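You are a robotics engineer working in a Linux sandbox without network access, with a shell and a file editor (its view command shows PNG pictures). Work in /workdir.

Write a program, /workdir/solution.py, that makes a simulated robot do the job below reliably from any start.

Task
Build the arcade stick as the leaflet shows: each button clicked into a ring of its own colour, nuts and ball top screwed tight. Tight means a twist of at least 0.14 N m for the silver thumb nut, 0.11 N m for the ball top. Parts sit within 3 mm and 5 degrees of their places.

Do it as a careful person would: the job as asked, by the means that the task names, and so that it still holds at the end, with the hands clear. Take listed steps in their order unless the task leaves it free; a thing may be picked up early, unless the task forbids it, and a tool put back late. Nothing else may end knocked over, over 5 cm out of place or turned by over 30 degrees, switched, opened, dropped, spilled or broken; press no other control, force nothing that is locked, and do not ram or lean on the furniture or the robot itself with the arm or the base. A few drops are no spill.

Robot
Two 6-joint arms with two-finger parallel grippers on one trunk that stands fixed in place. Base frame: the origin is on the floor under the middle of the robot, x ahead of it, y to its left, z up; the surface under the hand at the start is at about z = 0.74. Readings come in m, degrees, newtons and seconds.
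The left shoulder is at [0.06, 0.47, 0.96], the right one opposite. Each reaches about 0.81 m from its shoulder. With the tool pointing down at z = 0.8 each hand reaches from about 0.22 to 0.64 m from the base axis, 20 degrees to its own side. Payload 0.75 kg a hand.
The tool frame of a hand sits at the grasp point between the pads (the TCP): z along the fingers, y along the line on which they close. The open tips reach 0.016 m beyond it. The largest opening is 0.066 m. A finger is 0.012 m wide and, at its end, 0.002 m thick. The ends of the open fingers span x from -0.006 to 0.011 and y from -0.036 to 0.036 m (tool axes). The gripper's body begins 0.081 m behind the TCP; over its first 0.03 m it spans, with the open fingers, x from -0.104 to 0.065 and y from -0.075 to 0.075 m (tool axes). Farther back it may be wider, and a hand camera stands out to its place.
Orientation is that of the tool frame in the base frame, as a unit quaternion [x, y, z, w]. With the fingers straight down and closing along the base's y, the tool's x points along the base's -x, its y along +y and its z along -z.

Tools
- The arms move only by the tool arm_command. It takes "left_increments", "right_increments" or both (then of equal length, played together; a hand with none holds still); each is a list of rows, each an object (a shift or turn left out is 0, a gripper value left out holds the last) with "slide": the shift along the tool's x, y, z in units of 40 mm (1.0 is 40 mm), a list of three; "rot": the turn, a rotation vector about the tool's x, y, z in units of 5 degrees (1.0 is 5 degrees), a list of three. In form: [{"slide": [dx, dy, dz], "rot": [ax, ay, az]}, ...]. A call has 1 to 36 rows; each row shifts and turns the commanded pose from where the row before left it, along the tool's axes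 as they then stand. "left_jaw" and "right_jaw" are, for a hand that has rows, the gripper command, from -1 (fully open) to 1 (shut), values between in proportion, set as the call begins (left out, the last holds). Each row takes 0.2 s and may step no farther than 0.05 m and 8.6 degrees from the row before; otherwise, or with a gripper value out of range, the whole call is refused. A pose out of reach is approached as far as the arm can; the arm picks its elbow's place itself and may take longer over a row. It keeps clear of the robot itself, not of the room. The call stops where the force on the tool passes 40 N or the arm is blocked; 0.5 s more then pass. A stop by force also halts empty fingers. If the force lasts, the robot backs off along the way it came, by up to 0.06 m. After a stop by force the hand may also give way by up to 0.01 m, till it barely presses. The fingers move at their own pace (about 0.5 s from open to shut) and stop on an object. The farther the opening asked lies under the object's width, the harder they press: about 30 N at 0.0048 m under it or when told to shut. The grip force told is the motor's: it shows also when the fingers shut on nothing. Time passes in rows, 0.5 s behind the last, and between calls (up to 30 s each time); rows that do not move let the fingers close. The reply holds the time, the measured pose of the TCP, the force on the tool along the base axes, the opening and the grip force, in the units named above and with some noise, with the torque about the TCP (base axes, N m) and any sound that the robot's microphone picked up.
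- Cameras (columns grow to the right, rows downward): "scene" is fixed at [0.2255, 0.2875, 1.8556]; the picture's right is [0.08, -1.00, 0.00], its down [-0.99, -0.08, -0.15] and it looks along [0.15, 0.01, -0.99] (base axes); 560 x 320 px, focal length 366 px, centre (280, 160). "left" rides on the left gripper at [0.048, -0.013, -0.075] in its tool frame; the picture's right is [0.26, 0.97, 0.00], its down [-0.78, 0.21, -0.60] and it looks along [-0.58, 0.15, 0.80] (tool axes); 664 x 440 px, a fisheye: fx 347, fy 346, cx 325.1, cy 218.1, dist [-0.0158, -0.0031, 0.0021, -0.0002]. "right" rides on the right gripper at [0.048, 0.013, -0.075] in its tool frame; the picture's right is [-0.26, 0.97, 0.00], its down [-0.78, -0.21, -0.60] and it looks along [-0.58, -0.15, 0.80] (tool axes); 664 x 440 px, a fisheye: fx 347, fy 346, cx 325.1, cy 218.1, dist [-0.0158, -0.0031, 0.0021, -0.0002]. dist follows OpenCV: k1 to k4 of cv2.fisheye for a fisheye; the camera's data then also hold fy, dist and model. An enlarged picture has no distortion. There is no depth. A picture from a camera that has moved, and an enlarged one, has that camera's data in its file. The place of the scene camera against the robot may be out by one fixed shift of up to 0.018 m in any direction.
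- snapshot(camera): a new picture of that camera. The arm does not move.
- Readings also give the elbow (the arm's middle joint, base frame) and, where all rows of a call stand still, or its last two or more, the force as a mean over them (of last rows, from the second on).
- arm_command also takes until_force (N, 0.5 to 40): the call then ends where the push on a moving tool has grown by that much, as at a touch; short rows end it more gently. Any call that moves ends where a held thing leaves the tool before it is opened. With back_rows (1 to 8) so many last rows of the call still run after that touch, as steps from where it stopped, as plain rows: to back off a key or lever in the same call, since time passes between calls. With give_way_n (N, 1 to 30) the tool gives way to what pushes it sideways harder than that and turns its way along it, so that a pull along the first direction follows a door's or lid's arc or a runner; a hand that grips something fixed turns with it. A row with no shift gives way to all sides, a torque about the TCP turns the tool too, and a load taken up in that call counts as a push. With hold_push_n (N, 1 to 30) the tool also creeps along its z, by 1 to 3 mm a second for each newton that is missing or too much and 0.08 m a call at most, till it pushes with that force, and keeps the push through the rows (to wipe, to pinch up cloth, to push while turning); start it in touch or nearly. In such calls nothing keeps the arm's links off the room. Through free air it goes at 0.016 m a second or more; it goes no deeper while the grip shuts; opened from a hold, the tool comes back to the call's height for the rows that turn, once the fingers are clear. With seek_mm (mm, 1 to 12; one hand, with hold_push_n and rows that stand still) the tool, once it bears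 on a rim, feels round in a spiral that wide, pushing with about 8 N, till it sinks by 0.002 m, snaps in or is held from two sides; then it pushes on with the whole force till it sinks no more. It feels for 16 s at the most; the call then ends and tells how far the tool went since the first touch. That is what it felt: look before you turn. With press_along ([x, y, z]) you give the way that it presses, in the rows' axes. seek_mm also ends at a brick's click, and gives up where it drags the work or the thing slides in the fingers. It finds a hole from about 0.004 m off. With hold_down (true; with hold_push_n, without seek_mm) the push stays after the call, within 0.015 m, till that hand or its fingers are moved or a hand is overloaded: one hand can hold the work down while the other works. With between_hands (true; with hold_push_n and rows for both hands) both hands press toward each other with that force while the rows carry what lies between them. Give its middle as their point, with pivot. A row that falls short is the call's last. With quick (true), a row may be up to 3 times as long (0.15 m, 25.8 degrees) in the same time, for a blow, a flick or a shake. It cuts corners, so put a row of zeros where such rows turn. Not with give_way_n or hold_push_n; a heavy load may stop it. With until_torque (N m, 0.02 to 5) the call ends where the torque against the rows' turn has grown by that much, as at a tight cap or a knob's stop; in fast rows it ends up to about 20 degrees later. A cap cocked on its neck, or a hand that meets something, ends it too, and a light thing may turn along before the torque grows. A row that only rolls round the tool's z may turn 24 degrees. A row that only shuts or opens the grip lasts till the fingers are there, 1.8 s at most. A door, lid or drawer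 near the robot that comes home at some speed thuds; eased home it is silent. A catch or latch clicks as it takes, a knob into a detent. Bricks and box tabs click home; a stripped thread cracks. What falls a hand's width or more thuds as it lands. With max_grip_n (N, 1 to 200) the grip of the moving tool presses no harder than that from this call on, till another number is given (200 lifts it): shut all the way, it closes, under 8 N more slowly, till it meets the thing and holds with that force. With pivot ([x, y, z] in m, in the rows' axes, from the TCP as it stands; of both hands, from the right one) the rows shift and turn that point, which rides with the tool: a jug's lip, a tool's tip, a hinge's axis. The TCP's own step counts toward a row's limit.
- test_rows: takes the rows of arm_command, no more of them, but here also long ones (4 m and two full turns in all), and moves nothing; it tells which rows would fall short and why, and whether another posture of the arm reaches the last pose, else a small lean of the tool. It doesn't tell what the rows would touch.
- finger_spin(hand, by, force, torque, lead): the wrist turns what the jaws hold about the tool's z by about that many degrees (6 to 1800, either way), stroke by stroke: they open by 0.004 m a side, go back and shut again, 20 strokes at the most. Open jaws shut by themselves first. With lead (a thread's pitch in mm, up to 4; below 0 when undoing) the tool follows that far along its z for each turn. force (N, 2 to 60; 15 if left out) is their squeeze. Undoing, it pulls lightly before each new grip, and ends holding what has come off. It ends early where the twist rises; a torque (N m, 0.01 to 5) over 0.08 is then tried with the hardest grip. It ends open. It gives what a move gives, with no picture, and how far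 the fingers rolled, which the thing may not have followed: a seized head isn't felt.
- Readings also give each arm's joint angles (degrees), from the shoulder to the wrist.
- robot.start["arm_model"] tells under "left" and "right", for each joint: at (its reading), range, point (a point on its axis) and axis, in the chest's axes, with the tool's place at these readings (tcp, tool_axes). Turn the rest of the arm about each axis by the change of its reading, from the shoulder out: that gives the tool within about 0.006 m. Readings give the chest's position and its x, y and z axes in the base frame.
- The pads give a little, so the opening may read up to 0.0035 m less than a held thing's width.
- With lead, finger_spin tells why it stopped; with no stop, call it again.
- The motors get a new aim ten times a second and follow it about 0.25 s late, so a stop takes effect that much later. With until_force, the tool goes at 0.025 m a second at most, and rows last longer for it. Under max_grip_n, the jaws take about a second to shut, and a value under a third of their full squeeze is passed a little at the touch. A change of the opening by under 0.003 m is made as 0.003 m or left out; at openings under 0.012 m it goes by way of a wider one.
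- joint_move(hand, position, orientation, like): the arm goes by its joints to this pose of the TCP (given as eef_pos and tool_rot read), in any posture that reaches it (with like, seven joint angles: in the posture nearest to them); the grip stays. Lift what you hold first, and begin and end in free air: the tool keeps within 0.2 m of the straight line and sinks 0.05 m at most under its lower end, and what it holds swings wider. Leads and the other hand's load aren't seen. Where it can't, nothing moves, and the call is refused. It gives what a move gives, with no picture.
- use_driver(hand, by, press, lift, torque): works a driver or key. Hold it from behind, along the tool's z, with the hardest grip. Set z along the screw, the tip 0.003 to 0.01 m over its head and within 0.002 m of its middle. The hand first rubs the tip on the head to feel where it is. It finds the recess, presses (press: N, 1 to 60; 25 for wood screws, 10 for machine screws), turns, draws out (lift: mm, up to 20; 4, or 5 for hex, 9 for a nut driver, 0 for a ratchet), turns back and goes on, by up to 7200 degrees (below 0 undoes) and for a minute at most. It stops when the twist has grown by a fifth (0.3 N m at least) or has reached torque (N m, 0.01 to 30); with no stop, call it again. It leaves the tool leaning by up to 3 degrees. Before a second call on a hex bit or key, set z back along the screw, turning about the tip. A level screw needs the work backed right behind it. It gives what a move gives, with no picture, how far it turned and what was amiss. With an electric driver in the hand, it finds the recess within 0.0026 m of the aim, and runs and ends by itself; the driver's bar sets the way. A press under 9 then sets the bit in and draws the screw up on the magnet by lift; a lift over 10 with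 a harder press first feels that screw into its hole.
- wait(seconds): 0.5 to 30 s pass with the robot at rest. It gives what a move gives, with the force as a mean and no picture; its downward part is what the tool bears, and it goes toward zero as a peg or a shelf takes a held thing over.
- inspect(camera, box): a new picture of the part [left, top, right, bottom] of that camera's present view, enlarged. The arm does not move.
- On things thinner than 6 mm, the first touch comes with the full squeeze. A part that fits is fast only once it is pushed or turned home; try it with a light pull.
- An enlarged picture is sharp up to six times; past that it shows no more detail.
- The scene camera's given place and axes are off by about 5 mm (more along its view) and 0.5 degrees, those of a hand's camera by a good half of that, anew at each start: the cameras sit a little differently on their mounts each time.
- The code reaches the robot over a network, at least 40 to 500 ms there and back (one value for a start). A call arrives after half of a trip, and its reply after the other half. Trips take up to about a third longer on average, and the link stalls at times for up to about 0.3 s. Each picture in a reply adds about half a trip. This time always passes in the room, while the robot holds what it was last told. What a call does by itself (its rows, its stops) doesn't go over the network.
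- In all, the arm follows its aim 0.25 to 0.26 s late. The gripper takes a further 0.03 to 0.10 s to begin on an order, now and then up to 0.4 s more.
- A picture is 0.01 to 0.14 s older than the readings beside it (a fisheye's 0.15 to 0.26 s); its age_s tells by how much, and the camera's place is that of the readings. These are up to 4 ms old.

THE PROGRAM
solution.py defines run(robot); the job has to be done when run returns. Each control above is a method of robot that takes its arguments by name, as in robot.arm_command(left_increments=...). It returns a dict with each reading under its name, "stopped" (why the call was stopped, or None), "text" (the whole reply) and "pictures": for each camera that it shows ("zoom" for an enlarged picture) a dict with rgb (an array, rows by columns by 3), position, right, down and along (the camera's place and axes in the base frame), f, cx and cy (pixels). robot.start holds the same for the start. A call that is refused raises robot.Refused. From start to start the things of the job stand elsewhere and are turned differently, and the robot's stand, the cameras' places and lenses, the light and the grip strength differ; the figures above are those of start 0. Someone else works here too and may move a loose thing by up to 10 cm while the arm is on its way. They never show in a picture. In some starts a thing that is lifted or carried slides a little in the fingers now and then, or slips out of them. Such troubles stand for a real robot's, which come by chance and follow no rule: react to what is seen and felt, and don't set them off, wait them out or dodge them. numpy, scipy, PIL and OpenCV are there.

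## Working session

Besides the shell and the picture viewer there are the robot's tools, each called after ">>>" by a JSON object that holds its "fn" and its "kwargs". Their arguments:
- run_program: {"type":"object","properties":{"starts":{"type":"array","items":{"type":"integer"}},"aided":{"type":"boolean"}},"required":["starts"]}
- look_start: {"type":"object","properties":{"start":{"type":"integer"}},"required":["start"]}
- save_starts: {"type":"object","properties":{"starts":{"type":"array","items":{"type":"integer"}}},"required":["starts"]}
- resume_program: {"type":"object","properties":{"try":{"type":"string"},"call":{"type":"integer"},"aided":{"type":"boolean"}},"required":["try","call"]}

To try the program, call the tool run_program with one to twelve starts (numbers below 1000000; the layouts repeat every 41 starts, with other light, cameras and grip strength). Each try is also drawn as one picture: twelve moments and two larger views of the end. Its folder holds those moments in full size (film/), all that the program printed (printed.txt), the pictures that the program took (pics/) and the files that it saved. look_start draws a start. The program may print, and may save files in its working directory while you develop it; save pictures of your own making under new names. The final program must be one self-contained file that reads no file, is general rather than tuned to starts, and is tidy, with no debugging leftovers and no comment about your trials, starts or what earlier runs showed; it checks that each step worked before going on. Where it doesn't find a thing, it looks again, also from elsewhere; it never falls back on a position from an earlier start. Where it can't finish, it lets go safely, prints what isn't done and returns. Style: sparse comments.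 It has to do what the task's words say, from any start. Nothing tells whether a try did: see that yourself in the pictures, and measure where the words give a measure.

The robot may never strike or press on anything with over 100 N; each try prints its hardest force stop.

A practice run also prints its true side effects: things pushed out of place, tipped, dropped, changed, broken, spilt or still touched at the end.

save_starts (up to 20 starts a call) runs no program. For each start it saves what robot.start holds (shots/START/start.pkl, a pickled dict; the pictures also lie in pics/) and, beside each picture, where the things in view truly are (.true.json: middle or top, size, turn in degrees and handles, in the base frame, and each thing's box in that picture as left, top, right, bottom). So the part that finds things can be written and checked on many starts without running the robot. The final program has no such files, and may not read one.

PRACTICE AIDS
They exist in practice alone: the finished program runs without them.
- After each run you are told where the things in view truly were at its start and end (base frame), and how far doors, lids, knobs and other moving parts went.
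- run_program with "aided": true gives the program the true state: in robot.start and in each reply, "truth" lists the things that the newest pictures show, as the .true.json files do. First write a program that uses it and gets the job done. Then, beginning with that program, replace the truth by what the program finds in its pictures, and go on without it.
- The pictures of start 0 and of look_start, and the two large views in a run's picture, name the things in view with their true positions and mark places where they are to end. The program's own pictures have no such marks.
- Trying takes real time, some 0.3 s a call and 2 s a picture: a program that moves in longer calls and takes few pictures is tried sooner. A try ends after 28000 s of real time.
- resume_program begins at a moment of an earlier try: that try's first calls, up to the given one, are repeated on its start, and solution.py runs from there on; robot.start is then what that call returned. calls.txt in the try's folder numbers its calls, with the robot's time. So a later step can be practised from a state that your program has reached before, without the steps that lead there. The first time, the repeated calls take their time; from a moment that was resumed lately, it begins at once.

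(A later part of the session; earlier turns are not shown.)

```bash
cd /workdir && ls -la src dev && wc -l src/*.py
```

```text
dev:
total 320
drwxr-xr-x 2 agent agent   4096 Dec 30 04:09 .
drwxr-xr-x 9 agent agent   4096 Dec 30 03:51 ..
-rw-r--r-- 1 agent agent    313 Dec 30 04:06 _tmp.py
-rw-r--r-- 1 agent agent 156485 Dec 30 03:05 an8.pkl
-rw-r--r-- 1 agent agent   1481 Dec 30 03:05 an8.py
-rw-r--r-- 1 agent agent   1770 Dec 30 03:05 an8b.py
-rw-r--r-- 1 agent agent    953 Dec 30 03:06 an8c.py
-rw-r--r-- 1 agent agent   1744 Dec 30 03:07 an8d.py
-rw-r--r-- 1 agent agent   2271 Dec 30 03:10 an8e.py
-rw-r--r-- 1 agent agent    779 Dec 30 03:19 an9.py
-rw-r--r-- 1 agent agent    687 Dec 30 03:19 an9b.py
-rw-r--r-- 1 agent agent   3421 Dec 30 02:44 ba.py
-rw-r--r-- 1 agent agent   1418 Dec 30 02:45 ba0.pkl
-rw-r--r-- 1 agent agent   2705 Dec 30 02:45 ba1.pkl
-rw-r--r-- 1 agent agent    645 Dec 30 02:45 ba2.py
-rw-r--r-- 1 agent agent   3736 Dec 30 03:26 ba3.pkl
-rw-r--r-- 1 agent agent   2781 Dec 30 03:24 ba3.py
-rw-r--r-- 1 agent agent   2817 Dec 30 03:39 ba4.py
-rw-r--r-- 1 agent agent   1663 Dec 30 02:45 bal.py
-rw-r--r-- 1 agent agent   3935 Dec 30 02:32 base0.py
-rwxr-xr-x 1 agent agent    287 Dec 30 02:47 build.sh
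-rw-r--r-- 1 agent agent   1030 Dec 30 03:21 cal0.py
-rw-r--r-- 1 agent agent   2949 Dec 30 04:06 calv.py
-rw-r--r-- 1 agent agent   3724 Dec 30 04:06 core.py
-rw-r--r-- 1 agent agent    340 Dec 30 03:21 err0.pkl
-rw-r--r-- 1 agent agent   3837 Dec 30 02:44 finger.py
-rw-r--r-- 1 agent agent   1189 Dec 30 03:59 fit1.py
-rw-r--r-- 1 agent agent   1549 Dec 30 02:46 fric.py
-rw-r--r-- 1 agent agent    785 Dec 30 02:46 fric2.py
-rw-r--r-- 1 agent agent   3116 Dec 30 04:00 logged.py
-rw-r--r-- 1 agent agent   2234 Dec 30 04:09 mock.py
-rw-r--r-- 1 agent agent   1175 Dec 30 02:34 mont.py
-rw-r--r-- 1 agent agent   1002 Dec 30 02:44 mounts.pkl
-rwxr-xr-x 1 agent agent    171 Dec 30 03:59 py
-rw-r--r-- 1 agent agent   1286 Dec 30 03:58 show.py
-rw-r--r-- 1 agent agent   2695 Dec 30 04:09 t_1.py
-rw-r--r-- 1 agent agent   3059 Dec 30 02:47 t_err.py
-rw-r--r-- 1 agent agent   1228 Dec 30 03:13 t_servo.py
-rw-r--r-- 1 agent agent    863 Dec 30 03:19 t_servo2.py
-rw-r--r-- 1 agent agent    964 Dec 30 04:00 t_stair.py
-rw-r--r-- 1 agent agent   1266 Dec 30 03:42 t_survey.py
-rw-r--r-- 1 agent agent    607 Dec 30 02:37 util.py

src:
total 84
drwxr-xr-x 2 agent agent  4096 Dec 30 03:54 .
drwxr-xr-x 9 agent agent  4096 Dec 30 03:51 ..
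-rw-r--r-- 1 agent agent  2811 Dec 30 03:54 a_geom.py
-rw-r--r-- 1 agent agent 15693 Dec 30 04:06 b_view.py
-rw-r--r-- 1 agent agent  6519 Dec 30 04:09 c_models.py
-rw-r--r-- 1 agent agent  8770 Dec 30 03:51 d_kin.py
-rw-r--r-- 1 agent agent  7773 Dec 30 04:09 e_arm.py
-rw-r--r-- 1 agent agent 10634 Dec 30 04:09 f_bench.py
-rw-r--r-- 1 agent agent  1114 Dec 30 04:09 g_find.py
-rw-r--r-- 1 agent agent 10430 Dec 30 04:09 h_handle.py
  120 src/a_geom.py
  312 src/b_view.py
  123 src/c_models.py
  177 src/d_kin.py
  162 src/e_arm.py
  200 src/f_bench.py
   21 src/g_find.py
  197 src/h_handle.py
 1312 total
```

```bash
cd /workdir && cat src/a_geom.py src/b_view.py
```

```text
"""Builds the arcade stick with two soft arms, guided by model fits in the cameras' pictures."""
import functools
import itertools

import cv2
import numpy as np
from scipy.linalg import block_diag
from scipy.spatial import ConvexHull
from scipy.spatial.transform import Rotation

MM = 1e-3
DEG = np.pi / 180
UP = np.array([0.0, 0.0, 1.0])
DOWN = np.diag([-1.0, 1.0, -1.0])
HANDS = ("left", "right")


# ---------------------------------------------------------------- geometry

def unit(v):
    v = np.asarray(v, float)
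    return v / np.maximum(np.linalg.norm(v, axis=-1, keepdims=True), 1e-12)


def norm(v):
    return float(np.linalg.norm(v))


def rot(vector):
    return cv2.Rodrigues(np.asarray(vector, float))[0]


def rotvec(R):
    return Rotation.from_matrix(R[:3, :3]).as_rotvec()


def rot_y(a):
    c, s = np.cos(a), np.sin(a)
    return np.array([[c, 0, s], [0, 1, 0], [-s, 0, c]])


def rot_z(a):
    c, s = np.cos(a), np.sin(a)
    return np.array([[c, -s, 0], [s, c, 0], [0, 0, 1]])


def wrap(a, period=2 * np.pi):
    return (a + period / 2) % period - period / 2


def frame(p=(0, 0, 0), R=None):
    T = np.eye(4)
    T[:3, 3] = p
    if R is not None:
        T[:3, :3] = R
    return T


def inv(T):
    return frame(-T[:3, :3].T @ T[:3, 3], T[:3, :3].T)


def apply(T, P):
    return np.asarray(P, float) @ T[:3, :3].T + T[:3, 3]


def nudged(T, step):
    """T shifted by step[:3] and turned about its own origin by step[3:], in outer axes."""
    return frame(T[:3, 3] + step[:3], rot(step[3:]) @ T[:3, :3])


def gap(T, T0):
    """The step that nudges T0 onto T."""
    return np.r_[T[:3, 3] - T0[:3, 3], rotvec(T[:3, :3] @ T0[:3, :3].T)]


def lifted(T, height):
    return frame(T[:3, 3] + height * UP, T[:3, :3])


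def yaw_of(T):
    return np.arctan2(T[1, 0] - T[0, 1], T[0, 0] + T[1, 1])


def tilt_of(T):
    return np.arccos(np.clip(T[2, 2], -1, 1))


def swing(a, b):
    """The shortest rotation that takes direction a to direction b."""
    axis = np.cross(a, b)
    if norm(axis) < 1e-9:
        axis = np.cross(a, [0.36, 0.48, 0.8])
    return rot(unit(axis) * np.arctan2(norm(np.cross(a, b)), np.dot(a, b)))


def skew(v):
    return np.array([[0, -v[2], v[1]], [v[2], 0, -v[0]], [-v[1], v[0], 0]])


def spread(*sigmas):
    return np.diag(np.square(sigmas))


def camera_frame(picture):
    axes = np.c_[picture["right"], picture["down"], picture["along"]]
    return frame(picture["position"], Rotation.from_matrix(axes).as_matrix())


def tool_frame(reply, hand):
    return frame(reply[hand + "_eef_pos"], Rotation.from_quat(reply[hand + "_tool_rot"]).as_matrix())


def ring(count):
    a = np.arange(count) * 2 * np.pi / count
    return np.c_[np.cos(a), np.sin(a), np.zeros(count)]


def grid(*axes):
    return np.array(list(itertools.product(*axes)), float)


# ---------------------------------------------------------------- pictures and model fits

class View:
    """A picture, its lens, the camera's place T and the solids that may block its sight."""

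    def __init__(self, picture, T, blockers=()):
        self.rgb = np.asarray(picture["rgb"])
        self.T = T
        self.blockers = list(blockers)
        self.size = np.array(self.rgb.shape[1::-1])
        self.focal = np.array([picture["f"], picture.get("fy", picture["f"])], float)
        self.centre = np.array([picture["cx"], picture["cy"]], float) - 0.5
        self.dist = np.asarray(picture["dist"], float) if picture.get("model") == "fisheye" else None
        self.blurs = {}

    @property
    def eye(self):
        return self.T[:3, 3]

    def warp(self, angle):
        return angle * np.polyval(np.r_[self.dist[::-1], 1.0], angle * angle)

    def project(self, P):
        q = (np.asarray(P, float) - self.eye) @ self.T[:3, :3]
        if self.dist is None:
            return self.centre + self.focal * q[..., :2] / np.maximum(q[..., 2:], 1e-4)
        r = np.hypot(q[..., 0], q[..., 1]) + 1e-12
        return self.centre + self.focal * q[..., :2] * (self.warp(np.arctan2(r, q[..., 2])) / r)[..., None]

    def rays(self, uv):
        xy = (np.asarray(uv, float) - self.centre) / self.focal
        depth = np.ones(xy.shape[:-1])
        if self.dist is not None:
            r = np.linalg.norm(xy, axis=-1) + 1e-12
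            angle = r
            for _ in range(3):
                angle = angle + r - self.warp(angle)
            depth = r / np.tan(angle)
        return unit(np.concatenate([xy, depth[..., None]], -1)) @ self.T[:3, :3].T

    def on_level(self, uv, z):
        rays = self.rays(uv)
        return self.eye + rays * ((z - self.eye[2]) / np.minimum(rays[..., 2:], -1e-3))

    def scale(self, point):
        """Pixels per metre at a point."""
        return self.focal[0] / norm(point - self.eye)

    def box_round(self, point, size):
        half = np.clip(size / 2 * self.scale(point), 12, self.size[1] / 2 - 1)
        middle = np.clip(self.project(point), half, self.size - 1 - half)
        return np.round(np.r_[middle - half, middle + half]).astype(int).tolist()

    def inside(self, uv, margin=3):
        ok = np.all((uv > margin) & (uv < self.size - 1 - margin), -1)
        if self.dist is not None:
            ok &= np.linalg.norm(uv - self.size / 2, axis=-1) < 0.53 * self.size[0]
        return ok

    def sees(self, P):
        ok = self.inside(self.project(P))
        for shape, T in self.blockers:
            back = inv(T)
            ok[ok] = ~shape.hides(apply(back, self.eye), apply(back, P[ok]))
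        return ok

    def sample(self, uv, blur=1.0):
        blur = 2 ** (round(2 * np.log2(max(blur, 0.7))) / 2)
        if blur not in self.blurs:
            self.blurs[blur] = cv2.GaussianBlur(self.rgb.astype(np.float32), (0, 0), blur)
        flat = np.asarray(uv, np.float32).reshape(-1, 2)
        rows = np.resize(flat, (len(flat) // 512 + 1, 512, 2))
        out = cv2.remap(self.blurs[blur], rows, None, cv2.INTER_LINEAR, borderMode=cv2.BORDER_REPLICATE)
        return out.reshape(-1, 3)[:len(flat)].reshape(np.shape(uv)[:-1] + (3,))

    def edges_across(self, uv, normal, reach, polarity, keep=3):
        """Offsets along each normal to the strongest edges within reach, and their contrasts."""
        step = max(1.0, reach / 8)
        count = int(np.ceil(reach / step)) + 2
        along = normal[:, ::-1] * [1, -1]
        taps = (uv[:, None, None] + normal[:, None, None] * (np.arange(-count, count + 1) * step)[:, None, None]
                + along[:, None, None] * (np.arange(-2, 3) * 1.3 * step)[:, None])
        colour = np.sqrt(self.sample(taps, 0.9 * step) + 6)
        across = (colour[:, 2:] - colour[:, :-2]).mean(2)
        sideways = (colour[:, 1:-1, 3:] - colour[:, 1:-1, :2]).mean(2) * 2 / 3.9
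        strength = np.linalg.norm(across, axis=-1)
        mid, before, after = strength[:, 1:-1], strength[:, :-2], strength[:, 2:]
        contrast = mid - 1.5 * np.linalg.norm(sideways, axis=-1)[:, 1:-1]
        wrong_way = polarity[:, None] * across.sum(-1)[:, 1:-1] > 0
        contrast[(mid < before) | (mid <= after) | wrong_way] = 0
        fine = 0.5 * (before - after) / np.minimum(before - 2 * mid + after, -1e-6)
        offsets = (np.arange(2 - count, count - 1) + np.clip(fine, -0.5, 0.5)) * step
        best = np.argsort(-contrast, 1)[:, :keep]
        return np.take_along_axis(offsets, best, 1), np.maximum(np.take_along_axis(contrast, best, 1), 0)


class Hull:
    """A convex solid, from its corners in mm."""

    def __init__(self, corners):
        self.corners = np.asarray(corners, float) * MM
        planes = np.unique(ConvexHull(self.corners).equations.round(7), axis=0)
        self.normals, self.offsets = planes[:, :3], planes[:, 3]

    def hides(self, eye, P, skin):
        start = P @ self.normals.T + self.offsets + skin
        rate = (eye - P) @ self.normals.T
        t = -start / np.where(np.abs(rate) < 1e-12, 1e-12, rate)
        enter = np.where(rate < 0, t, 0).max(1, initial=0)
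        return enter < np.where(rate < 0, 1, t).min(1, initial=1)


class Shape:
    """Edges and solids of a rigid thing, given in mm in its own axes.

    Every edge sample has a direction to the outside and a polarity: 1 where the inside is known
    to be the brighter side, -1 where it is the darker one, else 0."""

    def __init__(self, pitch=2.0, skin=0.15):
        self.pitch, self.skin = pitch, skin * MM
        self.solids, self.rounds, self.balls = [], [], []
        self.samples = np.zeros((0, 10))

    def add(self, points, tangents, outward, polarity):
        block = np.zeros((len(points), 10))
        block[:, :3], block[:, 3:6], block[:, 6:9], block[:, 9] = points * MM, tangents, outward, polarity
        self.samples = np.vstack([self.samples, block])
        return self

    def line(self, a, b, outward=(0, 0, 0), polarity=0):
        a, b = np.array(a, float), np.array(b, float)
        count = max(1, round(norm(b - a) / self.pitch))
        return self.add(a + np.outer((np.arange(count) + 0.5) / count, b - a), unit(b - a), outward, polarity)

    def rect(self, x, y, z, polarity=0):
        for side, out in enumerate((-1, 1)):
            self.line((x[side], y[0], z), (x[side], y[1], z), (out, 0, 0), polarity)
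            self.line((x[0], y[side], z), (x[1], y[side], z), (0, out, 0), polarity)
        return self

    def block(self, x, y, z):
        self.solids.append(Hull(grid(x, y, z)))
        return self

    def box(self, x, y, z, foot=True):
        for a, b in itertools.product(x, y):
            self.line((a, b, z[0]), (a, b, z[1]))
        if foot:
            self.rect(x, y, z[0])
        return self.rect(x, y, z[1]).block(x, y, z)

    def circle(self, radius, z, at=(0, 0), polarity=0):
        out = ring(max(12, round(2 * np.pi * radius / self.pitch)))
        return self.add(out * radius + (*at, z), np.cross(UP, out), out, polarity)

    def cylinder(self, radius, z, at=(0, 0), rims=(0, 1), top_radius=None):
        radii = (radius, top_radius or radius)
        self.solids.append(Hull(np.vstack([ring(24) * r + (*at, h) for r, h in zip(radii, z)])))
        self.rounds.append((np.array(radii) * MM, np.array(z) * MM, np.array([*at, 0]) * MM))
        for end in rims:
            self.circle(radii[end], z[end], at)
        return self

    def ball(self, radius, z):
        self.balls.append((radius * MM, z * MM * UP))
        self.solids.append(Hull(np.vstack([(ring(12) * np.cos(a) + np.sin(a) * UP) * radius + z * UP
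                                           for a in np.linspace(-1.4, 1.4, 7)])))
        return self

    def hides(self, eye, P):
        hidden = np.zeros(len(P), bool)
        for solid in self.solids:
            hidden |= solid.hides(eye, P, self.skin)
        return hidden

    def outline(self, eye):
        """The edge samples that an eye at this place can see."""
        parts = [self.samples]
        for radii, z, at in self.rounds:
            flat = (eye - at) * [1, 1, 0]
            count = max(2, round((z[1] - z[0]) / MM / self.pitch))
            share = (np.arange(count) + 0.5) / count
            cosine = (radii[0] + (radii[1] - radii[0]) * (eye[2] - z[0]) / (z[1] - z[0])) / max(norm(flat), 1e-6)
            for side in (-1, 1) if abs(cosine) < 0.9 else ():
                out = rot_z(side * np.arccos(cosine)) @ unit(flat)
                a, b = (at + out * r + h * UP for r, h in zip(radii, z))
                parts.append(np.c_[a + np.outer(share, b - a), np.tile([*unit(b - a), *out, 0], (count, 1))])
        for radius, at in self.balls:
            towards, sine = unit(eye - at), radius / norm(eye - at)
            out = ring(round(2 * np.pi * radius / MM / self.pitch)) @ swing(UP, towards).T
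            points = at + radius * (sine * towards + np.sqrt(1 - sine ** 2) * out)
            parts.append(np.c_[points, np.cross(towards, out), out, np.zeros(len(out))])
        samples = np.vstack(parts)
        return samples[~self.hides(eye, samples[:, :3])]


class Fit:
    """A shape's fitted place, what the picture told about it, and the share of its edges found."""

    def __init__(self, T, information=None, score=0.0, count=0):
        self.T, self.score, self.count = T, score, count
        self.information = np.zeros((6, 6)) if information is None else information


def visible_edges(view, shape, T):
    samples = shape.outline(apply(inv(T), view.eye))
    samples = samples[view.sees(apply(T, samples[:, :3]))]
    P = apply(T, samples[:, :3])
    uv = view.project(P)
    tangent = view.project(P + 1e-4 * samples[:, 3:6] @ T[:3, :3].T) - uv
    normal = unit(tangent[:, ::-1] * [1, -1])
    outward = np.sum((view.project(P + 1e-4 * samples[:, 6:9] @ T[:3, :3].T) - uv) * normal, 1)
    return samples[:, :3], uv, normal, samples[:, 9] * np.sign(outward)


def fit_shape(view, shape, T, covariance, reach, prior=None):
    """Moves a shape from T onto the picture's edges, searching `reach` metres to either side."""
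    prior = T if prior is None else prior
    stiffness = np.linalg.inv(covariance)
    scale = view.scale(T[:3, 3])
    noise = max(0.6, 0.12 * MM * scale)
    reach, finest = reach * scale, 4 * noise
    reaches = [max(reach * 0.6 ** k, finest) for k in range(max(0, int(np.log(reach / finest) / 0.51)) + 3)]
    for reach in reaches:
        points, uv, normal, polarity = visible_edges(view, shape, T)
        if len(points) < 8:
            return Fit(T)
        offsets, contrast = view.edges_across(uv, normal, reach, polarity)
        trust = np.clip((contrast - 0.06) / 0.35, 0, 1) * (0.5 + 0.5 * contrast / (contrast.max(1, keepdims=True) + 1e-6))
        rows = np.arange(len(points))
        for width in (0.6 * reach, 0.4 * reach, 0.3 * reach):
            P = apply(T, points)
            now = view.project(P)
            misses = offsets - np.sum((now - uv) * normal, 1)[:, None]
            weights = trust / (1 + (misses / width) ** 2) ** 2
            pick = weights.argmax(1)
            miss, weight = misses[rows, pick], weights[rows, pick]
            slope = np.stack([np.sum((view.project(P + 1e-5 * e) - now) * normal, 1) for e in np.eye(3)], 1) / 1e-5
            J = np.c_[slope, np.cross(P - T[:3, 3], slope)]
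            weighted = J.T * weight / (width ** 2 * max(1.0, len(points) / 60))
            information = weighted @ J
            T = nudged(T, np.linalg.solve(information + stiffness, weighted @ miss - stiffness @ gap(T, prior)))
    return Fit(T, information, float(weight.mean()), len(points))


def best_fit(view, shape, starts, covariance, reach, good=0.7, tries=8):
    """The best fit from any of the starts, shaken out of near misses along its least certain directions."""
    def merit(fit):
        return fit.score * np.sqrt(fit.count)

    best, prior = max(((fit_shape(view, shape, T, covariance, reach), T) for T in starts), key=lambda f: merit(f[0]))
    random, points = np.random.default_rng(0), shape.samples[::7, :3]
    for _ in range(tries if len(points) else 0):
        if best.score > good or not best.count:
            break
        step = np.linalg.cholesky(np.linalg.inv(best.information + np.linalg.inv(covariance))) @ random.normal(size=6)
        moves = view.project(apply(nudged(best.T, step), points)) - view.project(apply(best.T, points))
        size = np.sqrt(np.mean(moves ** 2) * 2) / view.scale(best.T[:3, 3])
        shaken = nudged(best.T, step * min(reach, 0.004) * 0.75 / size)
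        best = max(best, fit_shape(view, shape, shaken, covariance, min(reach, 0.004), prior), key=merit)
    return best


class Plan:
    """A picture laid flat on the level of a point, `half` metres to each side, for template searches."""

    def __init__(self, view, middle, half, grain):
        self.view, self.grain = view, grain
        self.shape = tuple(2 * np.ceil(np.broadcast_to(half, 2) / grain).astype(int) + 1)
        self.origin = middle - np.r_[np.array(self.shape) // 2 * grain, 0]
        self.points = self.origin + grain * np.stack([*np.indices(self.shape), np.zeros(self.shape)], -1)
        self.rgb = view.sample(view.project(self.points), 0.5 * grain * view.scale(middle))
        coarse = self.points[::3, ::3]
        seen = view.sees(coarse.reshape(-1, 3)).reshape(coarse.shape[:2]).astype(np.uint8)
        self.seen = cv2.erode(cv2.resize(seen, self.shape[::-1], interpolation=cv2.INTER_NEAREST), np.ones((5, 5))) > 0
        self.responses = None

    def edge_responses(self):
        if self.responses is None:
            dx, dy = np.gradient(cv2.GaussianBlur(np.sqrt(self.rgb + 6), (0, 0), 0.8), axis=(0, 1))
            across = np.array([np.linalg.norm(dx * c + dy * s, axis=-1) for c, s, _ in ring(16)[:8]], np.float32)
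            strength = np.clip((2 * across - 2.5 * np.roll(across, 4, 0) - 0.08) / 0.5, 0, 1)
            strength = np.array([cv2.GaussianBlur(cv2.dilate(s, np.ones((3, 3))), (0, 0), 0.8) for s in strength])
            self.responses = (strength - 0.5 * strength.mean(0)) * self.seen
        return self.responses

    def match(self, shape, T):
        """For each cell, how well the edges of a shape that is turned like T and stands there agree."""
        samples = shape.outline(apply(inv(T), self.view.eye))
        samples = samples[::len(samples) // 250 + 1]
        rays = [apply(T, samples[:, :3] + d * samples[:, 3:6]) - self.view.eye for d in (0, 1e-4)]
        a, b = (self.view.eye + r * (self.origin[2] - self.view.eye[2]) / r[:, 2:] for r in rays)
        bins = np.round(np.arctan2(b[:, 0] - a[:, 0], a[:, 1] - b[:, 1]) * 8 / np.pi).astype(int) % 8
        cells = np.round((a - T[:3, 3])[:, :2] / self.grain).astype(int)
        pad = np.abs(cells).max()
        responses = np.pad(self.edge_responses(), ((0, 0), (pad, pad), (pad, pad)))
        total = np.zeros(self.shape, np.float32)
        for k, (i, j) in zip(bins, cells + pad):
            total += responses[k, i:i + self.shape[0], j:j + self.shape[1]]
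        return total / len(cells)

    def best_places(self, shape, poses, span, count=3):
        """The best few of the poses, each shifted on the level by up to `span`."""
        found = []
        for T in poses:
            score = self.match(shape, T)
            score[np.linalg.norm(self.points[..., :2] - T[:2, 3], axis=-1) > span] = 0
            peaks = np.argwhere((score >= cv2.dilate(score, np.ones((7, 7)))) & (score > 0.6 * score.max()))
            found += [(score[i, j], frame([*self.points[i, j, :2], T[2, 3]], T[:3, :3])) for i, j in peaks]
        return [T for _, T in sorted(found, key=lambda item: -item[0])[:count]]
```

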